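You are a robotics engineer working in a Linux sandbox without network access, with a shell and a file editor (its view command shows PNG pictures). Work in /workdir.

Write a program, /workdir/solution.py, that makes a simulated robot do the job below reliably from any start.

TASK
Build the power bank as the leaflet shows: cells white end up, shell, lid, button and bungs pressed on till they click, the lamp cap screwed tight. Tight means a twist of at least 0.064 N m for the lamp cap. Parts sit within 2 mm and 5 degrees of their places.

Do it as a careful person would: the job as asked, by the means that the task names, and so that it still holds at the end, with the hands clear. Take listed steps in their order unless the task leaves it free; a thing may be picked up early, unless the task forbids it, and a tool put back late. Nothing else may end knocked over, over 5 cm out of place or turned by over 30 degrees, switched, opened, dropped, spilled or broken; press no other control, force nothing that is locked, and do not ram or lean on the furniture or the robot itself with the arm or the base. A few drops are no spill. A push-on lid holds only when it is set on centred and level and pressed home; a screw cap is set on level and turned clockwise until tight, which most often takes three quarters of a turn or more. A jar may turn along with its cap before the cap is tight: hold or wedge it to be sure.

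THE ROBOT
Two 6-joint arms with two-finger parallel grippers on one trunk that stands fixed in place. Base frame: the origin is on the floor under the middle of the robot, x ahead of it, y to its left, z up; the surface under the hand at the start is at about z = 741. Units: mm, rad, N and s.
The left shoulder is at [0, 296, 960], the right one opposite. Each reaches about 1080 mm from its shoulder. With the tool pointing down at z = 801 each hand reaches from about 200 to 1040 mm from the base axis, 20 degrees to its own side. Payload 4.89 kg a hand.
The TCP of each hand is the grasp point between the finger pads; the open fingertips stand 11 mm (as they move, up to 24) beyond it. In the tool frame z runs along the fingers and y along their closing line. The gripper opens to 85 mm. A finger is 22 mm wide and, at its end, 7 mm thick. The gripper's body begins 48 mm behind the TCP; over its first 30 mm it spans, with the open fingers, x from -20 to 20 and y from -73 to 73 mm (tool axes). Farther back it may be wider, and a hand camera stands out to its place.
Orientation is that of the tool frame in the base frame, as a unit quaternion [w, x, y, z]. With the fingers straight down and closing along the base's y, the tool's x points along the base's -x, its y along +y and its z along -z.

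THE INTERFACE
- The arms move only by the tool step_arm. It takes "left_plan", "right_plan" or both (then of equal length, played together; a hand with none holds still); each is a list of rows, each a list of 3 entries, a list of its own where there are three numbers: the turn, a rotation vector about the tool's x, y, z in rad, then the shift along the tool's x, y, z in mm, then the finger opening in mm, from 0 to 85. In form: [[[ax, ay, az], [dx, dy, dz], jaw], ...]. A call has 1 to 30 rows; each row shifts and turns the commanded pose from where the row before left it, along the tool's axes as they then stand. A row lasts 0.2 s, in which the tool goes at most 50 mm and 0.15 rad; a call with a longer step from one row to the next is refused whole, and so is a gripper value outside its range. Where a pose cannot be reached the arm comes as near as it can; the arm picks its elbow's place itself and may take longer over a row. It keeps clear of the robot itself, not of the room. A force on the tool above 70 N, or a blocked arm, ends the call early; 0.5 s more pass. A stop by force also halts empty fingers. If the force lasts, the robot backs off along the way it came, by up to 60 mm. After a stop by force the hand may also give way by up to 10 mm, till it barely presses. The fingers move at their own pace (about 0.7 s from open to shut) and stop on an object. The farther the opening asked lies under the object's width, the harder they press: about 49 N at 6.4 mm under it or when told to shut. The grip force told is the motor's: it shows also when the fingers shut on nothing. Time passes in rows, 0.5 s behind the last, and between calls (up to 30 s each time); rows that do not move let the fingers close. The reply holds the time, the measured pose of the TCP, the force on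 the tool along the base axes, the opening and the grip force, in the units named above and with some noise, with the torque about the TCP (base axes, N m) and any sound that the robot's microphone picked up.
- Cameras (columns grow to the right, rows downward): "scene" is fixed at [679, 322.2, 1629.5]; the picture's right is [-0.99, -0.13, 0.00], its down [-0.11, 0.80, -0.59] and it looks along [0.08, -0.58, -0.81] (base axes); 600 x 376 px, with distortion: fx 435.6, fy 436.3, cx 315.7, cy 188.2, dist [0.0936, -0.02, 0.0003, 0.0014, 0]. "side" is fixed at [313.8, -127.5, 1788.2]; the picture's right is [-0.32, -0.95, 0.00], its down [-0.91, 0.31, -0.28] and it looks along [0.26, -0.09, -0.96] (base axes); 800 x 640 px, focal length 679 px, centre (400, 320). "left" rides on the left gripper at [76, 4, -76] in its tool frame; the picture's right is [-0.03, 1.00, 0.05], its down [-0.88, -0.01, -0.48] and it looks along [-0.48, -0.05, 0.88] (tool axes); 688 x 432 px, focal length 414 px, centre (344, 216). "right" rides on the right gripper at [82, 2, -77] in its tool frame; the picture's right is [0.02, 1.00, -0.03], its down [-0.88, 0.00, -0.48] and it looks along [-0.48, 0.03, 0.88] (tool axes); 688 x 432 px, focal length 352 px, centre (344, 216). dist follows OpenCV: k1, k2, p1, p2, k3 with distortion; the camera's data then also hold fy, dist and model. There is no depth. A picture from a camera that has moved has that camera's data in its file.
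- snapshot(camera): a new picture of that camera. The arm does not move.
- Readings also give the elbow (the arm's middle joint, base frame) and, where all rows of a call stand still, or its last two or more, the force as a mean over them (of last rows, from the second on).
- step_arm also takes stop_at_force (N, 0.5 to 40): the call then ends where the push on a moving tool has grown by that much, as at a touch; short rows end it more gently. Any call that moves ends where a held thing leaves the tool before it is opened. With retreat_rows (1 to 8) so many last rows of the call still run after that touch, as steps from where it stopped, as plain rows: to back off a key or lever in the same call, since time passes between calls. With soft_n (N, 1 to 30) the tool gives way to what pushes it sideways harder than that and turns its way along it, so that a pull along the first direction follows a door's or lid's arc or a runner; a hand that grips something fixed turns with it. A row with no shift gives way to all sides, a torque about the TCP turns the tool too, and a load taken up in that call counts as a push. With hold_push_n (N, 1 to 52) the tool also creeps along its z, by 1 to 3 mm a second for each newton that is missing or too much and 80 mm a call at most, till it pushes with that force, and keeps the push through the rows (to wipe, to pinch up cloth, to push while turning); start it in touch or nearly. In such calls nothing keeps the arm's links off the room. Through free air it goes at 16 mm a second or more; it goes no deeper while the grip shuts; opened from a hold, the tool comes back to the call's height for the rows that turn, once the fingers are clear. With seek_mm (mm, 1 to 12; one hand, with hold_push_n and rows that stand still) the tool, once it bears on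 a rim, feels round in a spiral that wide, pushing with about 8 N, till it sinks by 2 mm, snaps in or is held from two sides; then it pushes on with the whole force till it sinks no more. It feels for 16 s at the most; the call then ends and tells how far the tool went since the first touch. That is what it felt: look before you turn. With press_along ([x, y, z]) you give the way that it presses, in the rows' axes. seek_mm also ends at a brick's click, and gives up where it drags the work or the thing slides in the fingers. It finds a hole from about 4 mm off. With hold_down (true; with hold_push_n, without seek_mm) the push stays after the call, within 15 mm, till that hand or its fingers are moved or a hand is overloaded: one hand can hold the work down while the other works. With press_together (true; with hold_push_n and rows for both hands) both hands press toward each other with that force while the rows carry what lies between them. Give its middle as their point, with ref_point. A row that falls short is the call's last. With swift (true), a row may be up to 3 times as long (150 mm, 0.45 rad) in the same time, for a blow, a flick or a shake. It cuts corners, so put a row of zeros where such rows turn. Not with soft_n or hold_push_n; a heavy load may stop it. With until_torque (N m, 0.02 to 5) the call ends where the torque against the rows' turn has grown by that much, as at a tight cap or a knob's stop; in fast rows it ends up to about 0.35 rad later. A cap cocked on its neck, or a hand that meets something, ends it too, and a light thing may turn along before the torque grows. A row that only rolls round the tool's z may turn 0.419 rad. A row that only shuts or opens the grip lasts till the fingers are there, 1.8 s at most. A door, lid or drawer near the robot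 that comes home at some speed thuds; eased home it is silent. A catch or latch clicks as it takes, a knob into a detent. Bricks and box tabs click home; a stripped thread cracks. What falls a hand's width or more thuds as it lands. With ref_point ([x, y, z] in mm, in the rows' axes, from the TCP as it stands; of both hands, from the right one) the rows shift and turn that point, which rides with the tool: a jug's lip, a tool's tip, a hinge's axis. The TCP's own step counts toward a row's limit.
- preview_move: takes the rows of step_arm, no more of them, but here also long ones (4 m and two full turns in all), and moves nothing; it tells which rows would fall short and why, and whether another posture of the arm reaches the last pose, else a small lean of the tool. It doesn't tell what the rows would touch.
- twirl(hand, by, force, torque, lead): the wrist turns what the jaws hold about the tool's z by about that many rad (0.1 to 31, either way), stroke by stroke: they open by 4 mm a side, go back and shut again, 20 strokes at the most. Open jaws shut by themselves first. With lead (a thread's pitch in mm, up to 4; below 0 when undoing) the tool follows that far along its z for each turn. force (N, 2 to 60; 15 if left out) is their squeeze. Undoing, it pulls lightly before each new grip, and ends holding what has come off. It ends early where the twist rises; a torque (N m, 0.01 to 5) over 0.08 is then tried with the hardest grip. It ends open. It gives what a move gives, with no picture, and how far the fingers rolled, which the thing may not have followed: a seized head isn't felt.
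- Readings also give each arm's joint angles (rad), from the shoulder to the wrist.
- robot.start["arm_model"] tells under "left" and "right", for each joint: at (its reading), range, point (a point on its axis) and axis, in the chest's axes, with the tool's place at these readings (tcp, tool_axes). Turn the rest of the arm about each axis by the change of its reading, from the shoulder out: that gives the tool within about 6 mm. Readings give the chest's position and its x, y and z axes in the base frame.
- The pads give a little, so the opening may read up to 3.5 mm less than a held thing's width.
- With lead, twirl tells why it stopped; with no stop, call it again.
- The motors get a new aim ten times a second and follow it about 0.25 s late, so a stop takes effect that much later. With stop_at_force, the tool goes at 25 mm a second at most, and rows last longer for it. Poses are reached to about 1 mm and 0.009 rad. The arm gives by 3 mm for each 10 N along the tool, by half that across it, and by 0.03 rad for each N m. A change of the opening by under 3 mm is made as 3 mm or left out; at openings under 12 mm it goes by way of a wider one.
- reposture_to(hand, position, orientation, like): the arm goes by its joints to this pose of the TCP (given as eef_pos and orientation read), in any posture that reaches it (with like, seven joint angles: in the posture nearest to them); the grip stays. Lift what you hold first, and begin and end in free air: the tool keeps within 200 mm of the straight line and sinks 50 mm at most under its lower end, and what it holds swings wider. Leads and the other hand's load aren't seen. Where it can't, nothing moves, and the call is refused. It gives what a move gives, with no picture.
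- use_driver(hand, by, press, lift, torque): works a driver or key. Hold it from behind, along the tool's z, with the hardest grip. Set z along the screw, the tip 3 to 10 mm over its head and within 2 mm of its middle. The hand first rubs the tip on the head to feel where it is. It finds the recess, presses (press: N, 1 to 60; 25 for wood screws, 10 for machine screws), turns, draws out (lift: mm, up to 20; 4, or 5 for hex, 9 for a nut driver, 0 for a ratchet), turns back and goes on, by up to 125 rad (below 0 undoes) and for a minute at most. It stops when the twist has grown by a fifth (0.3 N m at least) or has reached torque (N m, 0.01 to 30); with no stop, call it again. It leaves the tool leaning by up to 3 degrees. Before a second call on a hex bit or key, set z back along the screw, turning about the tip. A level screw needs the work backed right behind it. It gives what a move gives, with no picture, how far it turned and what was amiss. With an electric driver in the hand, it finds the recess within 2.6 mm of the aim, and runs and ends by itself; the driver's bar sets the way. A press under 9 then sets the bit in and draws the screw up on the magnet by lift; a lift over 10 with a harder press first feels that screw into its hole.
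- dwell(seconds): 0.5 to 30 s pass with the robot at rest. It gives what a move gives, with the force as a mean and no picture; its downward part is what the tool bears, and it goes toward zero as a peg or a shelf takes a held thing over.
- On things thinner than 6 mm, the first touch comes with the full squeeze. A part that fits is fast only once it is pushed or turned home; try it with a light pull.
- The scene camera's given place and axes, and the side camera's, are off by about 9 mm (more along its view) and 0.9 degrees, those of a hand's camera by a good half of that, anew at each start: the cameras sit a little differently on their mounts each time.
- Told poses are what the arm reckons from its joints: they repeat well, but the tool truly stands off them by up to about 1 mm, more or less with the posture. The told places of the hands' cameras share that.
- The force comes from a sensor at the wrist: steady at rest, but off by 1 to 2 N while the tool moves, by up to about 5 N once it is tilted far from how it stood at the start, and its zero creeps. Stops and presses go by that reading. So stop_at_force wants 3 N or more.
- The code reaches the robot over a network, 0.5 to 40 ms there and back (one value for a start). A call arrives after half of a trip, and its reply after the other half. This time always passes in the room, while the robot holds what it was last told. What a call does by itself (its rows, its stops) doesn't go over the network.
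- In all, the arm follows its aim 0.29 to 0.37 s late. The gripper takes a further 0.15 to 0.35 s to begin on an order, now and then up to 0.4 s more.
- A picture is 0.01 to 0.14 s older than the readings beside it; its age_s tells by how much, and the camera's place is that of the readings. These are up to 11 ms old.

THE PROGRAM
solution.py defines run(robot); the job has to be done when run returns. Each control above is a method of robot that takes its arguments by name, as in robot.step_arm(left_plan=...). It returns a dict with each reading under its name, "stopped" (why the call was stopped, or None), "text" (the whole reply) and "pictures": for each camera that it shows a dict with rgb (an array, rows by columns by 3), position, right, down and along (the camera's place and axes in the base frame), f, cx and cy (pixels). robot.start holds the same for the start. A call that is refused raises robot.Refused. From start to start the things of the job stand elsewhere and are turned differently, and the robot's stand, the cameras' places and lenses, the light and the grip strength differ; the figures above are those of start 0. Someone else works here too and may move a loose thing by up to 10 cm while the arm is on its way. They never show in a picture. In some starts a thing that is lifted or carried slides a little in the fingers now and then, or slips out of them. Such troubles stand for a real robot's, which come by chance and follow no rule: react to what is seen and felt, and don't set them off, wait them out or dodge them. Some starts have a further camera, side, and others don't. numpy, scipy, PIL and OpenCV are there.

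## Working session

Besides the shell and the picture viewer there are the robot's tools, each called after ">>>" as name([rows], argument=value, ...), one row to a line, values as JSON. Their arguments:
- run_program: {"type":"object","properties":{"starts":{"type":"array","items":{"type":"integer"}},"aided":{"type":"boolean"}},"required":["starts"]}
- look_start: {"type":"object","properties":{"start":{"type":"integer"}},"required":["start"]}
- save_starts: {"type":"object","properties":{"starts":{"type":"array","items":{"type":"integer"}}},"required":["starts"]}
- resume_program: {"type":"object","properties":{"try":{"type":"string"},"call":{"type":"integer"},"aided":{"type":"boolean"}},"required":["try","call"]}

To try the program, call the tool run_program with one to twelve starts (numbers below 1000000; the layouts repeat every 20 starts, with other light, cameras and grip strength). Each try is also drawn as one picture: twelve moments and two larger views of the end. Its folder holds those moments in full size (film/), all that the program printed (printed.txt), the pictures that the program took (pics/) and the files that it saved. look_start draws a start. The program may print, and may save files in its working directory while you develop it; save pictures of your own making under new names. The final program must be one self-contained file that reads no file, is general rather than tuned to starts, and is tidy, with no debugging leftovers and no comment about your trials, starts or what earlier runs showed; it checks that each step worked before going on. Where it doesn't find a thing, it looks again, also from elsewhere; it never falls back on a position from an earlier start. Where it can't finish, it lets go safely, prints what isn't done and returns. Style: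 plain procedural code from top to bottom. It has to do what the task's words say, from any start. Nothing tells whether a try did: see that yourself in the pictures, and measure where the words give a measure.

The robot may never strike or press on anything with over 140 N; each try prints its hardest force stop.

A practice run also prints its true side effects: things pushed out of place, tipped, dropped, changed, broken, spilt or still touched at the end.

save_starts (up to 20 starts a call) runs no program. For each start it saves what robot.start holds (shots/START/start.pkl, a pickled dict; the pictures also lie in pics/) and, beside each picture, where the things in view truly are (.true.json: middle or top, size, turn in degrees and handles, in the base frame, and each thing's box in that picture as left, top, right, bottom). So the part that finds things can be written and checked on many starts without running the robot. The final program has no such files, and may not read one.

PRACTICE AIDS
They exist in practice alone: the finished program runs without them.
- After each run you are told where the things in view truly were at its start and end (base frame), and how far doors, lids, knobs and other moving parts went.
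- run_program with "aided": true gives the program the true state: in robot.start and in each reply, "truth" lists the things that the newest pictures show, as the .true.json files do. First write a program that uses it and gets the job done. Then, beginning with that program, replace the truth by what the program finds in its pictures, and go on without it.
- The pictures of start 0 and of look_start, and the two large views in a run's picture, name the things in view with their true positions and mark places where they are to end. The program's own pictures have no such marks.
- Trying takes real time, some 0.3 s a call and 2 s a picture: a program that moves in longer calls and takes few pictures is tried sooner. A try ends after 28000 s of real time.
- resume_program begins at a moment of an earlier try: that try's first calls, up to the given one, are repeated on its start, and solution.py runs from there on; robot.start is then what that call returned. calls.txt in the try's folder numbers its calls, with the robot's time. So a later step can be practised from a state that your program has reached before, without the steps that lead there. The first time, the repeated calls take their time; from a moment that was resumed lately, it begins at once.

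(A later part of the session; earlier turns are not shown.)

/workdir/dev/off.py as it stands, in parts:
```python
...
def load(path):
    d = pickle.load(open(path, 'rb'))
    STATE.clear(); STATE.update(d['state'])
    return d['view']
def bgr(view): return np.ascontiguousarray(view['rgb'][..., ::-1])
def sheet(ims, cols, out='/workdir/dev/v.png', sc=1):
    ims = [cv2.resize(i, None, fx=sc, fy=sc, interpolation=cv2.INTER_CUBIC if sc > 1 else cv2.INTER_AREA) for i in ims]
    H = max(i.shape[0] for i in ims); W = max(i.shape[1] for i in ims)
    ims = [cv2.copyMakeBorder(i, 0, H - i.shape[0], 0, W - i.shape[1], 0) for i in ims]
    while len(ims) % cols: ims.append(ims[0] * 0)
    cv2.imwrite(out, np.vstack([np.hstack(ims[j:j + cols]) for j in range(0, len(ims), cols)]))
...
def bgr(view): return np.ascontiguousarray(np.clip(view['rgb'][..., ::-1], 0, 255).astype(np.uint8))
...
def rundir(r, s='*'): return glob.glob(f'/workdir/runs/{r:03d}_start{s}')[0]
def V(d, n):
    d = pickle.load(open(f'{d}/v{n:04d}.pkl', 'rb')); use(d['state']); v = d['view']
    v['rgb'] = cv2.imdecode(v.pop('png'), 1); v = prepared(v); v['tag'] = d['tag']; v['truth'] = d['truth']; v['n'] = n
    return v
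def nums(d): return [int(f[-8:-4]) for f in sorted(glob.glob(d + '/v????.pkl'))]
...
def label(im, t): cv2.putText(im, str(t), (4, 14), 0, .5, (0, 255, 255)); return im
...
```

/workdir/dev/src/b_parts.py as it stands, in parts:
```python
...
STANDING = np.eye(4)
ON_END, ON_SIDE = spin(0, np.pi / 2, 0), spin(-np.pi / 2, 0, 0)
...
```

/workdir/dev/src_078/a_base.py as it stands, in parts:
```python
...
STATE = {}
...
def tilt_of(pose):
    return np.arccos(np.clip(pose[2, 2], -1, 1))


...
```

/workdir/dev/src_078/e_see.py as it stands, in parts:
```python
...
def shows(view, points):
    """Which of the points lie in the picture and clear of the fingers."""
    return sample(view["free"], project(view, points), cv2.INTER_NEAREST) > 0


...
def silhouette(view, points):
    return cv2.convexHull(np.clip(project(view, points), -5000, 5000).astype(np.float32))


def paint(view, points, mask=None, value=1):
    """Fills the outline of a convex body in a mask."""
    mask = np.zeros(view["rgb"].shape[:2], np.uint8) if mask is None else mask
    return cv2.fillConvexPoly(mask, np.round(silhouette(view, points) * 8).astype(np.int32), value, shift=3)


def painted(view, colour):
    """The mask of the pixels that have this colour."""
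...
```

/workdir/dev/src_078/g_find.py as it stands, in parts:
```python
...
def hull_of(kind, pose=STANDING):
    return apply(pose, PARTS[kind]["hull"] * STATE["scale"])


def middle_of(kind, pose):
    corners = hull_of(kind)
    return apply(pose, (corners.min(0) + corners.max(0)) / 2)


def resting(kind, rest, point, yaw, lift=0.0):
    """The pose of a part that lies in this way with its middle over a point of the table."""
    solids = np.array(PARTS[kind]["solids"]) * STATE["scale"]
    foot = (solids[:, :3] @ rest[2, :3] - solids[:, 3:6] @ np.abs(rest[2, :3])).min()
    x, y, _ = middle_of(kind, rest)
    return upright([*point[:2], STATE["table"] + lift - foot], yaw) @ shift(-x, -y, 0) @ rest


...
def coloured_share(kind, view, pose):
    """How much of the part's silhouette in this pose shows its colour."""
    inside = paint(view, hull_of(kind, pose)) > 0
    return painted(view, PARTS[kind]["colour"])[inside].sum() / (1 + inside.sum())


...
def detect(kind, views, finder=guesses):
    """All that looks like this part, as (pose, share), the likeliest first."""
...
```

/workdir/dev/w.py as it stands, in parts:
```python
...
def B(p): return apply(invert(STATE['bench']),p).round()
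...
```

View /workdir/runs/083_start298/film.png

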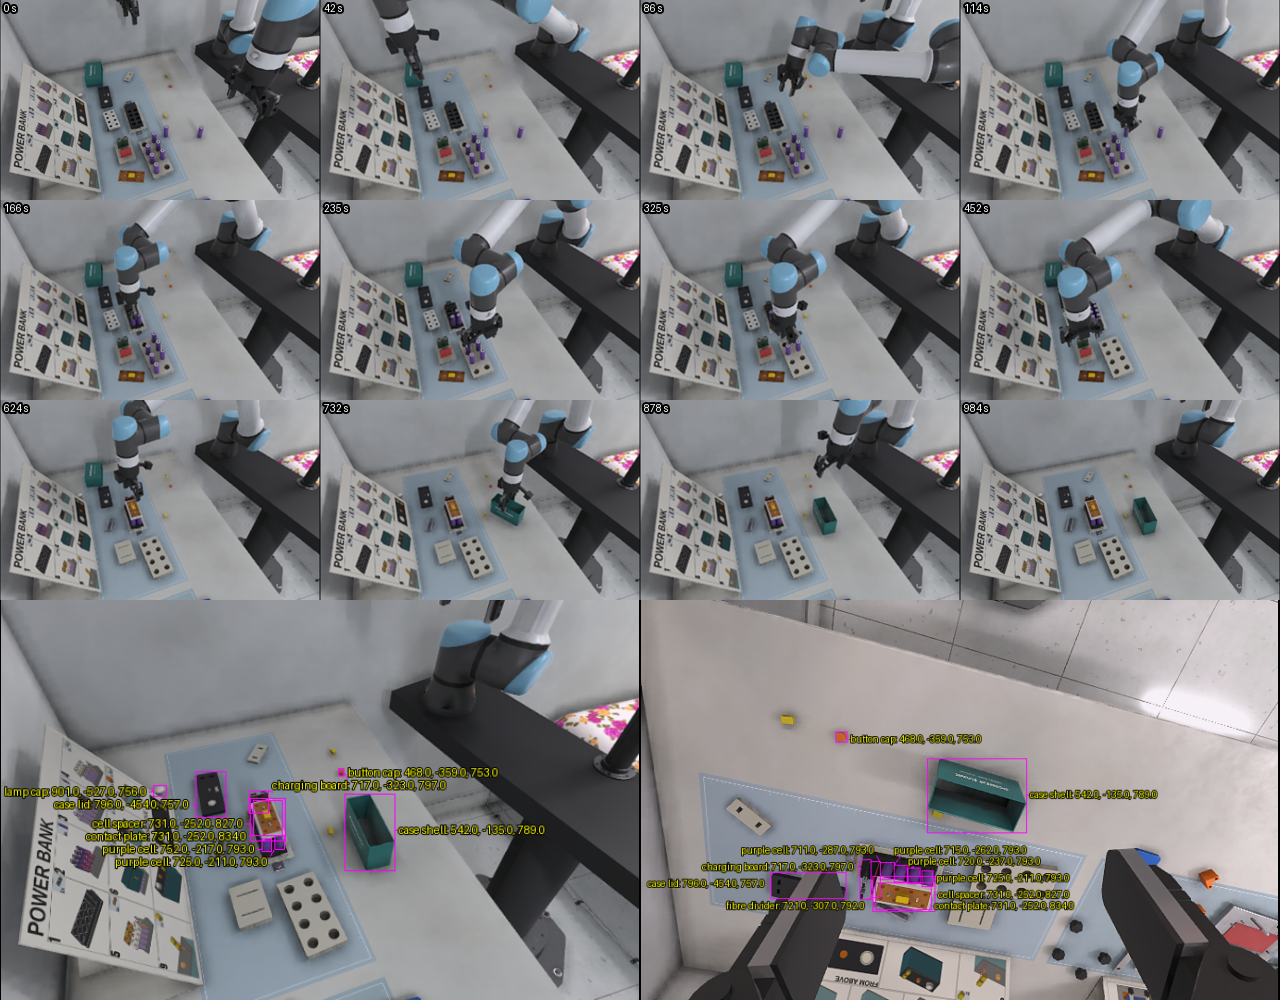

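```bash
cd /workdir/dev && cmp sol_078.py ../solution.py; sed -n '1,22p;32,188p;207,330p' src/g_find.py
```

```text
# ---------------------------------------------------------------- finding the parts

def hull_of(kind, pose=STANDING):
    return apply(pose, PARTS[kind]["hull"] * STATE["scale"])


def middle_of(kind, pose):
    corners = hull_of(kind)
    return apply(pose, (corners.min(0) + corners.max(0)) / 2)


def resting(kind, rest, point, yaw, lift=0.0):
    """The pose of a part that lies in this way with its middle over a point of the table."""
    solids = np.array(PARTS[kind]["solids"]) * STATE["scale"]
    foot = (solids[:, :3] @ rest[2, :3] - solids[:, 3:6] @ np.abs(rest[2, :3])).min()
    x, y, _ = middle_of(kind, rest)
    return upright([*point[:2], STATE["table"] + lift - foot], yaw) @ shift(-x, -y, 0) @ rest


def coat_of(kind):
    return [body * STATE["scale"] for body in PARTS[kind].get("coat", [PARTS[kind]["hull"]])]

def end_for_end(kind, pose):
    return pose @ shift(*2 * coat_of(kind)[0].mean(0)) @ DOWN


def padded(thing, margin):
    corners = hull_of(thing["kind"])
    return apply(thing["pose"], corners + margin * np.sign(np.round(corners - corners.mean(0), 3)))


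def loose(kind):
    return [thing for thing in STATE["things"] if thing["kind"] == kind and not thing["fitted"]]


def fitted(kind):
    return [thing for thing in STATE["things"] if thing["kind"] == kind and thing["fitted"]]


def missing():
    return [kind for kind, part in PARTS.items() if len(loose(kind) + fitted(kind)) < part["count"]]


def forget(thing):
    STATE["things"] = [other for other in STATE["things"] if other is not thing]


def things_gap(balls, things):
    """The least distance from the balls to these things."""
    least = 99.0
    for thing in things:
        local = apply(invert(thing["pose"]), balls[:, :3])
        if (length(local) - balls[:, 3]).min() < 125 + least:
            solids = np.array(PARTS[thing["kind"]]["solids"])[:, None] * STATE["scale"]
            outside = np.abs(local - solids[..., :3]) - solids[..., 3:6]
            beside = outside[..., :2] + solids[..., 6:]
            beside = length(np.maximum(beside, 0)) + np.minimum(beside.max(-1), 0) - solids[..., 6]
            both = np.stack([beside, outside[..., 2]], -1)
            least = min(least, (length(np.maximum(both, 0)) + np.minimum(both.max(-1), 0) - balls[:, 3]).min())
    return least


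def blob_guesses(kind, view):
    """Poses whose silhouettes cover a patch of the part's colour."""
    part = PARTS[kind]
    mask = cv2.morphologyEx(painted(view, part["colour"]).astype(np.uint8), cv2.MORPH_OPEN, np.ones((2, 2)))
    for contour in cv2.findContours(mask, cv2.RETR_EXTERNAL, cv2.CHAIN_APPROX_SIMPLE)[0]:
        blob = cv2.convexHull(contour).astype(np.float32) - 0.5
        area, (centre, _, _) = cv2.contourArea(blob), cv2.minAreaRect(blob)
        for rest in part["sought"] if area > 25 else []:
            start = on_level(view, centre, middle_of(kind, resting(kind, rest, (0, 0), 0))[2])

            def misfit(x):
                outline = silhouette(view, hull_of(kind, resting(kind, rest, start[:2] + x[:2], x[2] / 30)))
                common = cv2.intersectConvexConvex(blob, outline)[0]
                return 1 - common / (area + cv2.contourArea(outline) - common)

            first = min((np.array([0, 0, 30 * yaw]) for yaw in np.arange(0, np.pi, 0.2)), key=misfit)
            if misfit(first) < 0.62:
                best = minimize(misfit, first, method="Nelder-Mead",
                                options={"initial_simplex": first + 3 * np.eye(4, 3), "xatol": .3, "fatol": .01})
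                if best.fun < 0.45:
                    yield resting(kind, rest, start[:2] + best.x[:2], best.x[2] / 30)


def shade(view, pose, marks):
    """How bright these points of a part show against the table; hidden ones count as in between."""
    points, grey = apply(pose, marks * STATE["scale"]), channel(view, "grey")
    return np.where(shows(view, points), sample(grey, project(view, points)) / np.median(grey[::8, ::8]), 0.7).mean()


def coloured_share(kind, view, pose):
    """How much of the part's silhouette in this pose shows its colour."""
    inside = paint(view, hull_of(kind, pose)) > 0
    return painted(view, PARTS[kind]["colour"])[inside].sum() / (1 + inside.sum())


def guesses(kind, view):
    """The poses at which a picture seems to show such a part."""
    table, scale = STATE["table"], STATE["scale"]
    if "sought" in PARTS[kind]:
        yield from blob_guesses(kind, view)
    if kind == "cell":
        for point in spots(view, table + 2 + 64 * scale, 7 * scale, 1):
            pose = resting(kind, STANDING, point, 0, 2)
            if coloured_share(kind, view, pose) > 0.1:
                yield pose
    if kind == "board":
        for stand in STATE["stands"][-3:]:
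            for middle in (-42, 0, 42):
                yield best_of([view], PORTS, [
                    resting(kind, STANDING, apply(stand, [(middle + x) * scale, y, 0]), yaw_of(stand) + yaw, 4)
                    for x in range(-10, 11) for y in range(-6, 7) for yaw in (-0.1, 0, 0.1)])
    if kind == "lid":
        for point in spots(view, table + 17 * scale, 8.4 * scale, 1)[:30]:
            poses = [upright([*point[:2], table], yaw) @ shift(-NECK_X * scale, 0, 0)
                     for yaw in np.arange(0, 2 * np.pi, 0.03)]
            if shade(view, poses[0], circle(19, 11.5, NECK_X)) < 0.6:
                yield min(poses, key=lambda pose: shade(view, pose, box(80, 48, 11.5, 11.5, 24)))
    if kind == "cap":
        for point in spots(view, table + 11 * scale, 13.5 * scale, 1)[:40]:
            yield resting(kind, STANDING, point, 0)
    if kind == "spacer":
        holes = spots(view, table + 5 + 10 * scale, 5.4 * scale, -1)
        for pose, _, _ in grids(holes, (0.93 * scale, 1.07 * scale))[:12:4]:
            yield resting(kind, STANDING, pose[:3, 3], yaw_of(pose), 5)


def overturned(kind, view):
    """The poses at which a picture seems to show the hollow of the cap or the pockets of the spacer."""
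    scale = STATE["scale"]
    points = spots(view, STATE["table"] + 15.5 * scale, 10 * scale, -1)
    if kind == "cap":
        return [resting(kind, DOWN, point, 0) for point in points[:30]]
    return [resting(kind, DOWN, pose[:3, 3], yaw_of(pose))
            for pose, _, _ in grids(points, (0.9 * scale, 1.1 * scale))[:12:4]]


def slanted_spacers(view):
    """The poses at which a picture seems to show the spacer's two rows of holes or of pockets, at any slant."""
    scale = STATE["scale"]
    model = np.array([[x, y, 0] for y in (-13, 13) for x in (-37.5, 37.5)]) * scale
    for radius, z, facing in ((5, 10, 1), (9, 0, -1)):
        points = spots(view, STATE["table"] + 20 * scale, radius * scale, -1)[:60]
        rows = [points[[i, j]] for i, j in zip(*np.nonzero(np.abs(length(points[:, None] - points) / scale - 73) < 22))
                if length(np.linspace(points[i], points[j], 4)[:, None] - points).min(1).max() < 3.5]
        for near, far in [(near, far) for near in rows if near[0, 0] < near[1, 0] for far in rows]:
            steps = (far - near) / scale
            apart = facing * np.cross(unit(near[1] - near[0]), steps[0])[2]
            if apart > 11 and length(steps[0]) < 36 and length(steps[1] - steps[0]) < 7:
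                flat = (project(view, np.r_[near, far]) - view["centre"]) / view["f"]
                _, turns, places, _ = cv2.solvePnPGeneric(model, flat, np.eye(3), None, flags=cv2.SOLVEPNP_IPPE)
                for turn, place in zip(turns, places):
                    yield eye(view) @ shift(*place.ravel()) @ spin(*turn.ravel()) @ shift(0, 0, -z * scale)


def port_pairs(kind, view):
    """The poses at which a picture seems to show the two ports of the standing board."""
    points = spots(view, STATE["table"] + 4 + 73 * STATE["scale"], 3.5 * STATE["scale"], -1)
    for i, j in zip(*np.nonzero(np.triu(np.abs(length(points[:, None] - points) - 24 * STATE["scale"]) < 7))):
        x, y, _ = points[j] - points[i]
        yield resting(kind, STANDING, (points[i] + points[j]) / 2, np.arctan2(x, -y), 4)


def upside_down(views, shell):
    """Whether the shell's large letters, which belong above the small ones, show below them."""
    rows = np.array([[[x, 27.5, side * z] for x in range(-44, 45)] for side in (1, -1) for z in (6, 8, 10, 12, 19)])
    middle, evidence = shell @ shift(*middle_of("shell", STANDING)), 0.0
    for view in views:
        source = apply(invert(middle), eye(view)[:3, 3])
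        points = apply(middle, rows * [1, np.sign(source[1]), 1] * STATE["scale"])
        seen = shows(view, points).all(0)
        if abs(source[1]) > 30 + 0.35 * length(source) and seen.mean() > 0.5:
            shades = sample(view["rgb"], project(view, points))[:, seen, 0].mean(1).reshape(2, 5)
            above, below = shades[:, :4].mean(1) - shades[:, 4]
            evidence += below - above
    return evidence > 5


def detect(kind, views, finder=guesses):
    """All that looks like this part, as (pose, share), the likeliest first."""
    found = []
    for view in views:
        for pose in finder(kind, view):
            middle = middle_of(kind, pose)
            if on_bench(view, middle) and not any(length(middle - middle_of(kind, other)) < 9 and share > 0.75
                                                  for other, share in found):
                pose, share = refined(kind, [view], pose)
                if share > 0.5:
                    witnesses = [one for one in views if one is view or shows(one, hull_of(kind, pose)).mean() > 0.6]
                    found.append(refined(kind, witnesses, pose, (5, 3, 2)))
    return [(pose, share) for pose, share in best_apart(kind, found) if share > 0.4]


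def best_apart(kind, found):
    """Of (pose, merit) pairs, the best at each place, best first."""
    best = []
    for pose, merit in sorted(found, key=lambda item: -item[1]):
        if all(length(middle_of(kind, pose) - middle_of(kind, other)) > 15 for other, _ in best):
            best.append((pose, merit))
    return best


def on_bench(view, point):
    """Whether a point lies over the free table and not on or behind a leaflet, whose drawings look like parts."""
    for leaflet, low, high in (STATE["leaflet"], STATE["next leaflet"]):
        source, end = apply(invert(leaflet), [eye(view)[:3, 3], point])
        crossing = source + (end - source) * source[2] / (source[2] - end[2])
        if end[2] < (10 if end[1] > 25 else 0) < source[2] and ((low < crossing) & (crossing < high))[:2].all():
            return False
    x, y, _ = apply(invert(STATE["bench"]), point)
    return NEXT_X - 180 < x < WALL_X and FRONT_Y < y < WALL_Y


def foreign(pose):
    """Whether this place lies among the things of the next job."""
    return (invert(STATE["bench"]) @ pose)[0, 3] < NEXT_X


def find_leaflet(views):
    """Narrows the room kept for the leaflet to where its edges show. Tells whether they did."""
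    def edges(size):
        return [trace(rectangle(420, 297, 0, 0, 148.5) * size / STATE["scale"], "grey")]

    pose = best_of(views, edges(1), [STATE["bench"] @ upright([0, y, 0], yaw) @ spin(1.08, 0, 0)
                                     for y in range(160, 240) for yaw in np.arange(-0.04, 0.041, 0.01)])
    grown = best_of(views, edges(1), [pose @ shift(x, 0, 0) @ np.diag([size, size, 1, 1]) for x in range(-150, 151, 3)
                                      for size in np.arange(0.88, 1.125, 0.01)])
    size, pose[:3, 3] = length(grown[:3, 0]), grown[:3, 3]
    pose, share, _, _ = fit(views, edges(size), pose, upright(pose[:3, 3], yaw_of(pose)), [5, 5, 0, 0.02, 0, 0.02])
    if share > 0.5:
        STATE["leaflet"] = pose, (-212 * size, -3, -150), (212 * size, 300 * size, 1)
    return share > 0.5


def add_loose(kind, pose, share=1.0, **more):
    STATE["things"].append({"kind": kind, "pose": pose, "share": share,
                            "fitted": False, "askew": False, "fetched": False, **more})


def unclaimed(kind, pose):
    """Whether no known thing stands where this part seems to be."""
    middle = np.array([[*middle_of(kind, pose)[:2], STATE["table"] + z, 0] for z in (3, 8, 12, 30)])
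    return things_gap(middle, STATE["things"]) > 1.5


def take_stock(views):
    """Lists the missing parts that the pictures show, but for those that may have fallen."""
    for kind in missing():
        for pose, share in [] if kind in STATE["astray"] else detect(kind, views):
            wanted = PARTS[kind]["count"] - len(fitted(kind)) - len(loose(kind))
            if unclaimed(kind, pose) and not foreign(pose) and (wanted > 0 or wanted > -2 and share > 0.7):
                add_loose(kind, pose, share)
                if kind in CARDS:
                    STATE["stands"].append(pose)


def survey():
    """Looks the whole table over, from other places each time. Returns the pictures."""
    take_turn("right")
    bench, (turn, nudge) = STATE["bench"], ((0, 0), (0.5, 40), (-0.5, -40), (1.2, 0))[STATE["surveys"] % 4]
    STATE["surveys"] += 1
    views = [look_at("right", apply(bench, [x + nudge, y + nudge / 2, 0]), yaw_of(bench) + np.pi / 2 + turn, 0.25, 440)
             for x, y in ((-310, -170), (-310, 150), (-30, 150), (250, 150), (250, -170), (-30, -170))]
    return [view for view in views if view]


def find_parts():
    """Finds the leaflet and lists the loose parts."""
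    found = False
    for _ in range(2):
        if missing() or not found:
            views = survey()
            found = found or find_leaflet(views)
            take_stock(views)
            note("missing", missing(), found, STATE["scale"], STATE["table"])


# ---------------------------------------------------------------- finding a part that has fallen or been moved

def stray_paint(kind, view):
    """The picture as 1 where the part's colour shows on no known thing like it, 0 where it may be hidden, else -1."""
    evidence = -np.float32(view["free"])
    for thing in STATE["things"]:
        paint(view, padded(thing, 0), evidence, -0.2)
    mask = cv2.morphologyEx(np.uint8(painted(view, PARTS[kind]["colour"])), cv2.MORPH_CLOSE, np.ones((3, 3)))
    cv2.drawContours(evidence, cv2.findContours(mask, cv2.RETR_EXTERNAL, cv2.CHAIN_APPROX_SIMPLE)[0], -1, 1, -1)
    for other in WARM if kind in WARM else (kind,):
        for thing in loose(other) + (fitted(other) if other in SMALL or kind not in SMALL else []):
            paint(view, padded(thing, 2), evidence, 0)
    return {**view, "rgb": evidence}


def stray_points(marked):
    """For each patch of colour, the point on its line of sight that the other pictures bear out best."""
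    heights, points = np.arange(2, 125, 2), []
    blurred = [cv2.blur(view["rgb"], (7, 7)) for view in marked]
    for view in marked:
        _, _, stats, centres = cv2.connectedComponentsWithStats(np.uint8(view["rgb"] > 0))
        for centre in centres[1:][stats[1:, cv2.CC_STAT_AREA] > 25]:
            ray = np.array([on_level(view, centre, STATE["table"] + z) for z in heights])
            votes = sum(sample(image, project(other, ray)) for other, image in zip(marked, blurred)) - heights / 120
            point = ray[votes > votes.max() - 0.15].mean(0)
```

```bash
cd /workdir/dev && cat > g41.py <<'E'
exec(open('w.py').read())
d=rundir(83,298); ims=[]
for n in [n for n in nums(d) if 486<n<=519][:9]:
    v=V(d,n); t=[t for t in v['truth'] if t['name']=='case shell']
    im=bgr(v); m=painted(v,'teal'); im[cv2.morphologyEx(np.uint8(m),cv2.MORPH_GRADIENT,np.ones((2,2)))>0]=(0,0,255)
    ims.append(label(im,n)); print(n,v['tag'],[(B(middle_of('shell',p)),round(tilt_of(p),1),round(s,2)) for p,s in detect('shell',[v])], t and B(t[0]['centre']))
print(STATE['right']['white'],[(t['kind'],B(t['pose'][:3,3])) for t in STATE['things'] if not t['fitted']])
sheet(ims,3,sc=.6)
E
python3 g41.py
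```

```text
491 look_at/look_round/search [] [ -98. -208.   42.]
493 look_at/look_round/search [] [ -98. -208.   42.]
495 look_at/look_round/search [] [ -98. -208.   42.]
497 look_at/survey/search [] [ -98. -208.   42.]
499 look_at/survey/search [] [ -98. -208.   42.]
501 look_at/survey/search [] [ -98. -208.   42.]
503 look_at/survey/search [] [ -98. -208.   42.]
505 look_at/survey/search [] [ -98. -208.   42.]
507 look_at/survey/search [] [ -98. -208.   42.]
[68.62 61.57 61.23] [('lid', array([170., 102.,  -1.])), ('cap', array([221., 217.,  -0.])), ('button', array([ 137., -239.,    0.])), ('bung', array([ -46., -140.,    1.])), ('bung', array([ 220., -248.,    0.]))]
```

View /workdir/dev/v.png

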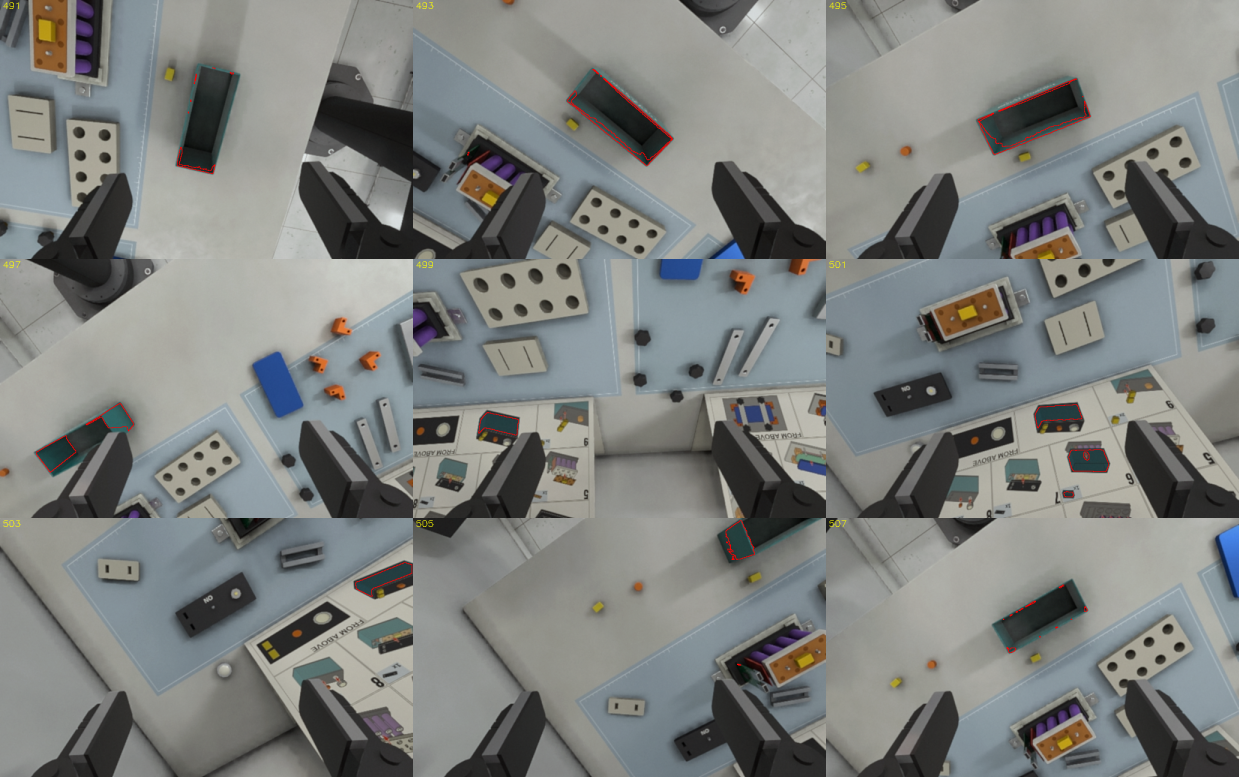

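```bash
cd /workdir/dev && sed -n '330,488p' src/g_find.py && cat > g42.py <<'E'
exec(open('w.py').read())
from multiprocessing import Pool
def job(d):
    out=[]
    for n in nums(d):
        p=pickle.load(open(f'{d}/v{n:04d}.pkl','rb'))
        if 'look_at' not in p['tag'] or 'calib' in p['tag'] or 'holder' in p['tag'] or not p['truth']: continue
        if any(t['fitted'] and t['kind']=='shell' for t in p['state']['things']): break
        t=[t for t in p['truth'] if t['name']=='case shell']
        if not t: continue
        t=t[0]
        try: v=V(d,n)
        except Exception: continue
        pose=resting('shell',STANDING if t['tilt']<5 else ON_SIDE,t['centre'],np.radians(t['yaw']))
        if t['tilt'] not in (0,90) or shows(v,hull_of('shell',pose)).mean()<1: continue
        out.append((d,n,t['tilt'],pose))
    return out
R=sum(Pool(6).map(job,sorted(glob.glob('/workdir/runs/0[4-8]*'))),[])
pickle.dump(R,open('shells.pkl','wb'))
print(len(R),sum(r[2]==0 for r in R),len({r[0] for r in R}),len({r[0] for r in R if r[2]==0}))
seen=set()
for d,n,tilt,pose in R:
    if tilt or (d[-3:] in seen and not (d.endswith('298') and n<510)): continue
    seen.add(d[-3:]); v=V(d,n)
    h,s,val=cv2.split(cv2.cvtColor(cv2.GaussianBlur(v["rgb"],(0,0),.7),cv2.COLOR_RGB2HSV)); m=paint(v,hull_of('shell',pose))>0; med=np.median(val)
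    mat=(~m)&(h>170)&(h<240)&(s>.08)&(val>.75*med)&(v['free']>0)
    q=lambda a,k=2:np.percentile(a,[10,50,90]).round(k) if len(a) else None
    print(d[-12:],n,'share',round(coloured_share('shell',v,pose),2),q(h[m],0),q(s[m]),q(val[m]/med,1),'mat',q(h[mat],0),q(s[mat]))
E
python3 g42.py
```

```text
            point = ray[votes > votes.max() - 0.15].mean(0)
            if votes.max() > 0.3 and on_bench(view, point):
                points.append((votes.max(), point))
    return distinct(points)


def distinct(voted):
    """Of (votes, point) pairs, the points that lie apart, best first."""
    points = [point for _, point in sorted(voted, key=lambda item: -item[0])]
    return [point for i, point in enumerate(points) if all(length(point - other) > 9 for other in points[:i])]


def lone_spots(views):
    """The points, at any height, where the pictures show a bright spot of the cap's size on darker ground."""
    def contrast(view, points):
        circles = np.array([circle(3, 0), circle(19, 0)]) * STATE["scale"]
        inner, ring = (sample(channel(view, "grey"), project(view, points[:, None] + one)) for one in circles)
        return np.clip(inner.mean(1) / (np.sort(ring)[:, -3] + 1) - 1, -0.3, 0.3) * shows(view, points)

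    heights, voted = np.arange(8, 125, 2), []
    for view in views:
        for point in np.vstack([spots(view, STATE["table"] + z, 10 * STATE["scale"], 1) for z in (20, 95)]):
            if contrast(view, point[None])[0] > 0.05:
                ray = np.array([on_level(view, project(view, point), STATE["table"] + z) for z in heights])
                votes = sum(contrast(other, ray) for other in views)
                point = ray[votes > votes.max() - 0.1].mean(0)
                voted += [(votes.max(), point)] if on_bench(view, point) else []
    return distinct(voted)


def tumbled_caps(views):
    """The poses at which the pictures seem to show the cap, at any height and any slant."""
    nudges = np.array([shift(x, y, z) for x in range(-6, 7, 2) for y in range(-6, 7, 2) for z in range(-15, 7, 3)])
    turns = [STANDING, DOWN] + [spin(0, 0, yaw) @ spin(0, slant, 0)
                                for slant, step in ((0.7, 3), (np.pi / 2, 1), (2.4, 3)) for yaw in ALL_ROUND[::step]]
    for point in lone_spots(views)[:6]:
        groups = [nudges @ shift(*point) @ turn @ shift(*-middle_of("cap", STANDING)) for turn in turns]
        scores = np.array([edge_scores(views, held_loops("cap"), group) for group in groups])
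        for best in np.argsort(-scores.max(1))[:2]:
            yield groups[best][scores[best].argmax()]


def off_table(kind, pose):
    """How far the part would sink into the table or, up to 3 mm, float over it."""
    return abs(min(apply(pose, np.vstack(coat_of(kind)))[:, 2].min() - STATE["table"], 3))


def silhouette_fits(kind, marked, point, rounds):
    """Poses near a point in which the part covers its colour in the pictures, as (pose, merit), best first."""
    coat = coat_of(kind)
    centre = coat[0].mean(0)
    radius, patches = length(np.vstack(coat) - centre).max(), []
    for view in marked:
        zoom = 28 / radius * length(eye(view)[:3, 3] - point) / view["f"]
        offset = 40 - zoom * project(view, point)
        patches.append({**view, "f": zoom * view["f"], "centre": zoom * view["centre"] + offset,
                        "rgb": cv2.warpAffine(view["rgb"], np.column_stack([zoom * np.eye(2), offset]), (80, 80))})
    evidence = np.array([patch["rgb"] for patch in patches])
    coloured, bare = np.maximum(evidence, 0).ravel(), np.maximum(-evidence, 0).ravel()

    def placed(turn, x):
        return shift(*point + radius * x[:3]) @ spin(*x[3:]) @ turn @ shift(*-centre)

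    def overlap(pose):
        cover = np.zeros_like(evidence)
        for patch, mask in zip(patches, cover):
            for body in coat:
                paint(patch, apply(pose, body), mask)
        return cover.ravel() @ coloured / (1 + coloured.sum() + cover.ravel() @ bare) - 0.01 * off_table(kind, pose)

    groups = [[spin(0, 0, yaw) @ rest @ flip for yaw in ALL_ROUND]
              for rest in (STANDING, ON_END, ON_SIDE)
              for flip in (STANDING, DOWN if rest is ON_END else spin(np.pi, 0, 0))]
    groups += [[spin(*turn) for turn in Rotation.random(100, random_state=seed).as_rotvec()] for seed in range(3)]
    poses = []
    for group in groups:
        x = np.zeros(6)
        turn = max(group, key=lambda turn: overlap(placed(turn, x)))
        for stride in (0.2, -0.08)[:rounds]:
            x = minimize(lambda x: -overlap(placed(turn, x)), x, method="Nelder-Mead",
                         options={"initial_simplex": x + stride * np.eye(7, 6), "maxfev": 160}).x
        poses.append(placed(turn, x))
    return sorted([(pose, overlap(pose)) for pose in poses], key=lambda item: -item[1])


def end_contrast(kind, views, pose):
    """How clearly the marks of the part's end show where this pose has them; below 0 if they should and do not."""
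    name, high, low, facing = PARTS[kind]["ends"]
    points, contrasts = apply(pose, np.array([high, low]) * STATE["scale"]), []
    for view in views:
        slant = facing * unit(eye(view)[:3, 3] - points[1].mean(0)) @ pose[:3, 2] if facing else 1
        if slant > 0.3 and shows(view, points).all():
            (high, low), grey = (sample(channel(view, one), project(view, points)).mean(1) for one in (name, "grey"))
            contrasts.append((high - low) / grey.sum() - 0.13)
    return max(contrasts, default=0.0)


def right_way_round(kind, views, pose):
    """Of the poses with this silhouette, the one that the marks show, or else the handiest, fitted to the edges."""
    ways = np.linspace(-0.2, 0.2, 27) * max(20, np.ptp(hull_of(kind)[:, 2]))
    poses = [best_of(views, held_loops(kind), [end @ upright([0, 0, way], yaw) for way in ways])
             for yaw in (BOTH_WAYS if kind == "lid" else (0,)) for end in (pose, end_for_end(kind, pose))]
    poses, shares = zip(*[refined(kind, views, pose, (5, 3, 2), askew=True) for pose in poses])
    pose = poses[kind == "shell" and bool(upside_down(views, poses[0]))]
    if "ends" in PARTS[kind]:
        note("ends", *[end_contrast(kind, views, pose) for pose in poses], "shares", *shares)
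        pose = poses[np.argmax([end_contrast(kind, views, pose) + share / 2 + 0.03 * pose[2, 2]
                                for pose, share in zip(poses, shares)])]
    if kind == "divider":
        pose = max(poses, key=lambda pose: pose[:3, 2] @ (unit(STATE["right"]["base"] - pose[:3, 3]) + [0, 0, 3]))
    if PARTS[kind]["turns"] is ALL_ROUND:
        pose = pose @ spin(0, 0, np.arctan2(pose[2, 1], pose[2, 0]))
    return pose


def ranged(views, loops, view, pose):
    """The pose moved along one picture's line of sight to where all of them bear it out best."""
    return best_of(views, loops, [shift(*way * unit((eye(view) - pose)[:3, 3])) @ pose for way in range(-12, 40)])


def sightings(kind, views, near=None):
    """Where the pictures show such a part that is not on the list, however it lies, as (pose, merit), best first.

    Near a given point, each is worked out with care.
    """
    found = []
    if "colour" in PARTS[kind]:
        marked = [stray_paint(kind, view) for view in views]
        points = [point for point in stray_points(marked) if near is None or length((point - near)[:2]) < 50]
        found = [silhouette_fits(kind, marked, point, 0)[0] for point in points[:25]]
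        if found and near is not None:
            found = silhouette_fits(kind, marked, points[np.argmax([merit for _, merit in found])], 2)
    else:
        loops = PARTS[kind]["loops"]
        starts = [ranged(views, loops, view, pose)
                  for view in views for finder in (guesses, overturned) for pose, _ in detect(kind, [view], finder)[:3]]
        starts = [pose for pose in starts if unclaimed(kind, pose)]
        if kind == "cap":
            starts += tumbled_caps(views)
        else:
            starts += [ranged(views, loops, view, pose) for view in views for pose in slanted_spacers(view)
                       if on_bench(view, pose[:3, 3])]
        if kind in STATE["astray"]:
            falls = [shift(0, 0, -fall) @ STATE["astray"][kind] for fall in range(-15, 130)]
            starts.append(best_of(views, loops_for(kind, falls[0]), falls))
        for pose in starts:
            if near is None or length((pose[:3, 3] - near)[:2]) < 50:
                witnesses = [view for view in views if shows(view, hull_of(kind, pose)).mean() > 0.5]
                found.append(fit(witnesses, loops_for(kind, pose), pose, pose, [4, 4, 4, 0.1, 0.1, 0.1])[:2])
    return sorted(found, key=lambda item: -item[1])


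def goal_of(step):
    return fitted("holder")[0]["pose"] @ shift(*np.multiply(step["place"], STATE["scale"]))


def slots_of(kind):
    return [goal_of(step) for step in STEPS if step["kind"] == kind and kind in CARDS]

313 101 82 27
044_start135 24 share 0.47 [172. 177. 190.] [0.25 0.36 0.7 ] [0.2 0.3 0.7] mat [196. 198. 201.] [0.15 0.16 0.18]
047_start164 24 share 0.2 [175. 190. 203.] [0.25 0.32 0.47] [0.1 0.3 0.7] mat [201. 204. 208.] [0.14 0.15 0.17]
047_start167 24 share 0.29 [180. 185. 192.] [0.27 0.32 0.49] [0.2 0.4 0.8] mat [199. 202. 204.] [0.14 0.16 0.17]
047_start169 24 share 0.4 [188. 192. 197.] [0.23 0.35 0.59] [0.1 0.3 0.8] mat [199. 201. 204.] [0.12 0.14 0.15]
047_start171 653 share 0.14 [165. 176. 187.] [0.1  0.19 0.43] [0.2 0.3 0.8] mat [209. 211. 214.] [0.16 0.18 0.2 ]
049_start187 24 share 0.35 [175. 180. 191.] [0.26 0.35 0.55] [0.2 0.4 0.8] mat [187. 192. 197.] [0.12 0.14 0.15]
053_start209 24 share 0.46 [172. 186. 192.] [0.28 0.39 0.6 ] [0.2 0.4 0.9] mat [184. 187. 191.] [0.14 0.15 0.17]
058_start208 511 share 0.06 [170. 179. 187.] [0.1  0.17 0.35] [0.2 0.3 0.6] mat [210. 212. 214.] [0.15 0.16 0.17]
060_start215 24 share 0.56 [182. 186. 200.] [0.28 0.42 0.72] [0.2 0.4 0.9] mat [204. 206. 207.] [0.17 0.19 0.21]
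060_start219 621 share 0.21 [161. 177. 182.] [0.09 0.16 0.45] [0.2 0.3 0.9] mat [199. 202. 205.] [0.11 0.12 0.14]
060_start224 24 share 0.63 [181. 184. 209.] [0.32 0.48 0.7 ] [0.2 0.4 0.7] mat [212. 214. 216.] [0.18 0.19 0.21]
063_start227 24 share 0.4 [184. 192. 197.] [0.23 0.34 0.55] [0.2 0.4 0.8] mat [195. 199. 202.] [0.13 0.14 0.16]
063_start229 24 share 0.32 [188. 194. 201.] [0.26 0.34 0.53] [0.1 0.2 0.6] mat [202. 205. 208.] [0.14 0.16 0.18]
063_start231 804 share 0.17 [137. 167. 179.] [0.08 0.16 0.45] [0.2 0.3 0.7] mat [191. 194. 198.] [0.14 0.15 0.16]
063_start235 24 share 0.53 [182. 190. 196.] [0.21 0.41 0.71] [0.2 0.5 0.9] mat [197. 201. 205.] [0.13 0.14 0.16]
067_start240 759 share 0.16 [185. 191. 197.] [0.15 0.23 0.45] [0.2 0.3 0.6] mat [211. 213. 215.] [0.15 0.16 0.16]
067_start241 722 share 0.15 [149. 187. 195.] [0.1  0.19 0.43] [0.2 0.4 0.8] mat [197. 200. 204.] [0.11 0.12 0.13]
067_start244 24 share 0.35 [164. 179. 187.] [0.26 0.36 0.57] [0.1 0.3 0.8] mat [183. 188. 193.] [0.14 0.15 0.17]
067_start245 575 share 0.06 [143. 155. 172.] [0.12 0.22 0.35] [0.2 0.2 0.6] mat [186. 189. 193.] [0.14 0.15 0.16]
067_start246 535 share 0.24 [175. 182. 186.] [0.19 0.28 0.53] [0.2 0.3 0.6] mat [207. 209. 210.] [0.18 0.18 0.19]
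067_start247 24 share 0.38 [179. 192. 208.] [0.31 0.38 0.55] [0.2 0.4 0.8] mat [207. 210. 211.] [0.17 0.19 0.21]
083_start284 26 share 0.34 [167. 182. 186.] [0.24 0.34 0.53] [0.1 0.4 0.9] mat [173. 176. 180.] [0.11 0.12 0.14]
083_start298 491 share 0.03 [148. 163. 176.] [0.08 0.14 0.32] [0.2 0.3 0.6] mat [199. 202. 204.] [0.12 0.13 0.14]
083_start298 493 share 0.11 [149. 167. 178.] [0.09 0.16 0.39] [0.2 0.3 0.7] mat [199. 201. 204.] [0.12 0.13 0.15]
083_start298 495 share 0.15 [143. 166. 178.] [0.08 0.16 0.4 ] [0.2 0.4 0.7] mat [198. 201. 204.] [0.12 0.13 0.14]
083_start298 507 share 0.02 [146. 163. 177.] [0.08 0.15 0.32] [0.2 0.3 0.6] mat [198. 201. 204.] [0.12 0.13 0.14]
```

```bash
cd /workdir/dev && cat > g43.py <<'E'
exec(open('w.py').read())
from multiprocessing import Pool
import itertools
R=pickle.load(open('shells.pkl','rb'))
OPT=[None]+list(itertools.product((125,),(192,198,204),(.07,.11),(.45,.6,.75),(3,),(.7,1.5)))
def job(r):
    d,n,tilt,pose=r; v=V(d,n); m=paint(v,hull_of('shell',pose))>0; out=[]
    old=painted(v,'teal'); true=silhouette(v,hull_of('shell',pose))
    hsv={b:cv2.split(cv2.cvtColor(cv2.GaussianBlur(v["rgb"],(0,0),b),cv2.COLOR_RGB2HSV)) for b in (.7,1.5)}
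    for o in OPT:
        k=old
        if o:
            h,s,val=hsv[o[5]]
            k=(old|((h>o[0])&(h<o[1])&(s>o[2])&(val<o[3]*np.median(val[::4,::4]))&(s*val>o[4])))&(v['free']>0)
        k=cv2.morphologyEx(np.uint8(k),cv2.MORPH_OPEN,np.ones((2,2))); best=0
        for c in cv2.findContours(k,cv2.RETR_EXTERNAL,cv2.CHAIN_APPROX_SIMPLE)[0]:
            b=cv2.convexHull(c).astype(np.float32)-.5
            if cv2.contourArea(b)>200:
                i=cv2.intersectConvexConvex(b,true)[0]; best=max(best,i/(cv2.contourArea(b)+cv2.contourArea(true)-i))
        out.append((best,k[m].mean(),k[~m].sum()))
    return out
A=np.array(Pool(6).map(job,R)); st=np.array([r[2]==0 for r in R]); late=np.array([r[1]>100 for r in R])
print((st&~late).sum(),(st&late).sum(),(~st).sum())
for i,o in enumerate(OPT):
    print(o,*[f"{np.percentile(A[g,i,0],[2,10,50]).round(2)} {np.percentile(A[g,i,1],10):.2f}" for g in (st&~late,st&late,~st)],int(A[:,i,2].mean()))
E
python3 g43.py
```

```text
24 77 212
None [0.56 0.86 0.93] 0.29 [0.   0.14 0.92] 0.05 [0.81 0.93 0.96] 0.81 1198
(125, 192, 0.07, 0.45, 3, 0.7) [0.56 0.86 0.93] 0.43 [0.77 0.82 0.93] 0.61 [0.82 0.93 0.96] 0.81 1506
(125, 192, 0.07, 0.45, 3, 1.5) [0.87 0.9  0.93] 0.43 [0.78 0.81 0.93] 0.62 [0.82 0.93 0.96] 0.81 1485
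(125, 192, 0.07, 0.6, 3, 0.7) [0.86 0.88 0.93] 0.48 [0.81 0.87 0.95] 0.67 [0.84 0.93 0.96] 0.81 1921
(125, 192, 0.07, 0.6, 3, 1.5) [0.86 0.88 0.94] 0.48 [0.81 0.87 0.94] 0.67 [0.82 0.93 0.96] 0.81 1897
(125, 192, 0.07, 0.75, 3, 0.7) [0.73 0.74 0.93] 0.50 [0.81 0.89 0.95] 0.69 [0.75 0.9  0.96] 0.84 2739
(125, 192, 0.07, 0.75, 3, 1.5) [0.74 0.75 0.92] 0.50 [0.81 0.88 0.94] 0.71 [0.73 0.89 0.95] 0.84 2809
(125, 192, 0.11, 0.45, 3, 0.7) [0.56 0.86 0.93] 0.43 [0.65 0.82 0.93] 0.50 [0.82 0.93 0.96] 0.81 1478
(125, 192, 0.11, 0.45, 3, 1.5) [0.87 0.9  0.93] 0.43 [0.69 0.81 0.93] 0.53 [0.82 0.93 0.96] 0.81 1451
(125, 192, 0.11, 0.6, 3, 0.7) [0.86 0.88 0.93] 0.48 [0.82 0.86 0.95] 0.59 [0.84 0.94 0.96] 0.81 1821
(125, 192, 0.11, 0.6, 3, 1.5) [0.86 0.88 0.94] 0.48 [0.81 0.87 0.95] 0.61 [0.82 0.93 0.96] 0.81 1776
(125, 192, 0.11, 0.75, 3, 0.7) [0.74 0.76 0.94] 0.50 [0.81 0.9  0.96] 0.62 [0.76 0.91 0.96] 0.84 2478
(125, 192, 0.11, 0.75, 3, 1.5) [0.74 0.75 0.92] 0.50 [0.81 0.89 0.95] 0.65 [0.75 0.9  0.96] 0.84 2473
(125, 198, 0.07, 0.45, 3, 0.7) [0.72 0.89 0.93] 0.54 [0.77 0.82 0.93] 0.65 [0.82 0.93 0.96] 0.81 1543
(125, 198, 0.07, 0.45, 3, 1.5) [0.87 0.9  0.93] 0.59 [0.78 0.81 0.93] 0.66 [0.82 0.93 0.96] 0.81 1520
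(125, 198, 0.07, 0.6, 3, 0.7) [0.86 0.87 0.91] 0.62 [0.81 0.87 0.95] 0.73 [0.82 0.93 0.96] 0.82 2093
(125, 198, 0.07, 0.6, 3, 1.5) [0.83 0.87 0.9 ] 0.67 [0.81 0.87 0.94] 0.75 [0.79 0.93 0.96] 0.82 2072
(125, 198, 0.07, 0.75, 3, 0.7) [0.71 0.72 0.86] 0.68 [0.8  0.9  0.95] 0.78 [0.64 0.84 0.96] 0.85 3369
(125, 198, 0.07, 0.75, 3, 1.5) [0.71 0.73 0.84] 0.73 [0.8  0.89 0.95] 0.81 [0.55 0.84 0.95] 0.84 3436
(125, 198, 0.11, 0.45, 3, 0.7) [0.72 0.89 0.93] 0.54 [0.65 0.82 0.93] 0.52 [0.82 0.93 0.96] 0.81 1505
(125, 198, 0.11, 0.45, 3, 1.5) [0.87 0.9  0.93] 0.59 [0.69 0.81 0.93] 0.54 [0.82 0.93 0.96] 0.81 1477
(125, 198, 0.11, 0.6, 3, 0.7) [0.86 0.87 0.91] 0.62 [0.82 0.87 0.95] 0.61 [0.82 0.94 0.96] 0.81 1948
(125, 198, 0.11, 0.6, 3, 1.5) [0.84 0.87 0.9 ] 0.67 [0.81 0.87 0.95] 0.63 [0.79 0.93 0.96] 0.81 1903
(125, 198, 0.11, 0.75, 3, 0.7) [0.71 0.73 0.86] 0.68 [0.8  0.9  0.96] 0.65 [0.66 0.85 0.96] 0.85 2977
(125, 198, 0.11, 0.75, 3, 1.5) [0.71 0.73 0.84] 0.73 [0.8  0.9  0.95] 0.67 [0.57 0.85 0.95] 0.84 2957
(125, 204, 0.07, 0.45, 3, 0.7) [0.87 0.9  0.93] 0.70 [0.77 0.82 0.93] 0.65 [0.82 0.93 0.96] 0.81 1608
(125, 204, 0.07, 0.45, 3, 1.5) [0.87 0.9  0.93] 0.72 [0.78 0.81 0.93] 0.66 [0.82 0.93 0.96] 0.81 1579
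(125, 204, 0.07, 0.6, 3, 0.7) [0.81 0.86 0.9 ] 0.73 [0.81 0.87 0.95] 0.73 [0.74 0.92 0.96] 0.82 2376
(125, 204, 0.07, 0.6, 3, 1.5) [0.82 0.85 0.9 ] 0.74 [0.81 0.87 0.94] 0.75 [0.72 0.92 0.95] 0.82 2346
(125, 204, 0.07, 0.75, 3, 0.7) [0.58 0.63 0.74] 0.79 [0.8  0.9  0.95] 0.78 [0.48 0.8  0.93] 0.85 4436
(125, 204, 0.07, 0.75, 3, 1.5) [0.57 0.63 0.75] 0.80 [0.8  0.89 0.94] 0.81 [0.41 0.76 0.92] 0.84 4500
(125, 204, 0.11, 0.45, 3, 0.7) [0.87 0.9  0.93] 0.70 [0.65 0.82 0.93] 0.52 [0.82 0.93 0.96] 0.81 1548
(125, 204, 0.11, 0.45, 3, 1.5) [0.87 0.9  0.93] 0.72 [0.69 0.81 0.93] 0.54 [0.82 0.93 0.96] 0.81 1517
(125, 204, 0.11, 0.6, 3, 0.7) [0.82 0.86 0.9 ] 0.73 [0.82 0.87 0.95] 0.61 [0.78 0.93 0.96] 0.81 2157
(125, 204, 0.11, 0.6, 3, 1.5) [0.82 0.86 0.9 ] 0.74 [0.81 0.87 0.95] 0.63 [0.72 0.92 0.96] 0.81 2103
(125, 204, 0.11, 0.75, 3, 0.7) [0.59 0.64 0.75] 0.79 [0.8  0.9  0.96] 0.65 [0.48 0.8  0.94] 0.85 3852
(125, 204, 0.11, 0.75, 3, 1.5) [0.58 0.64 0.75] 0.80 [0.8  0.9  0.95] 0.67 [0.45 0.78 0.93] 0.84 3810
```

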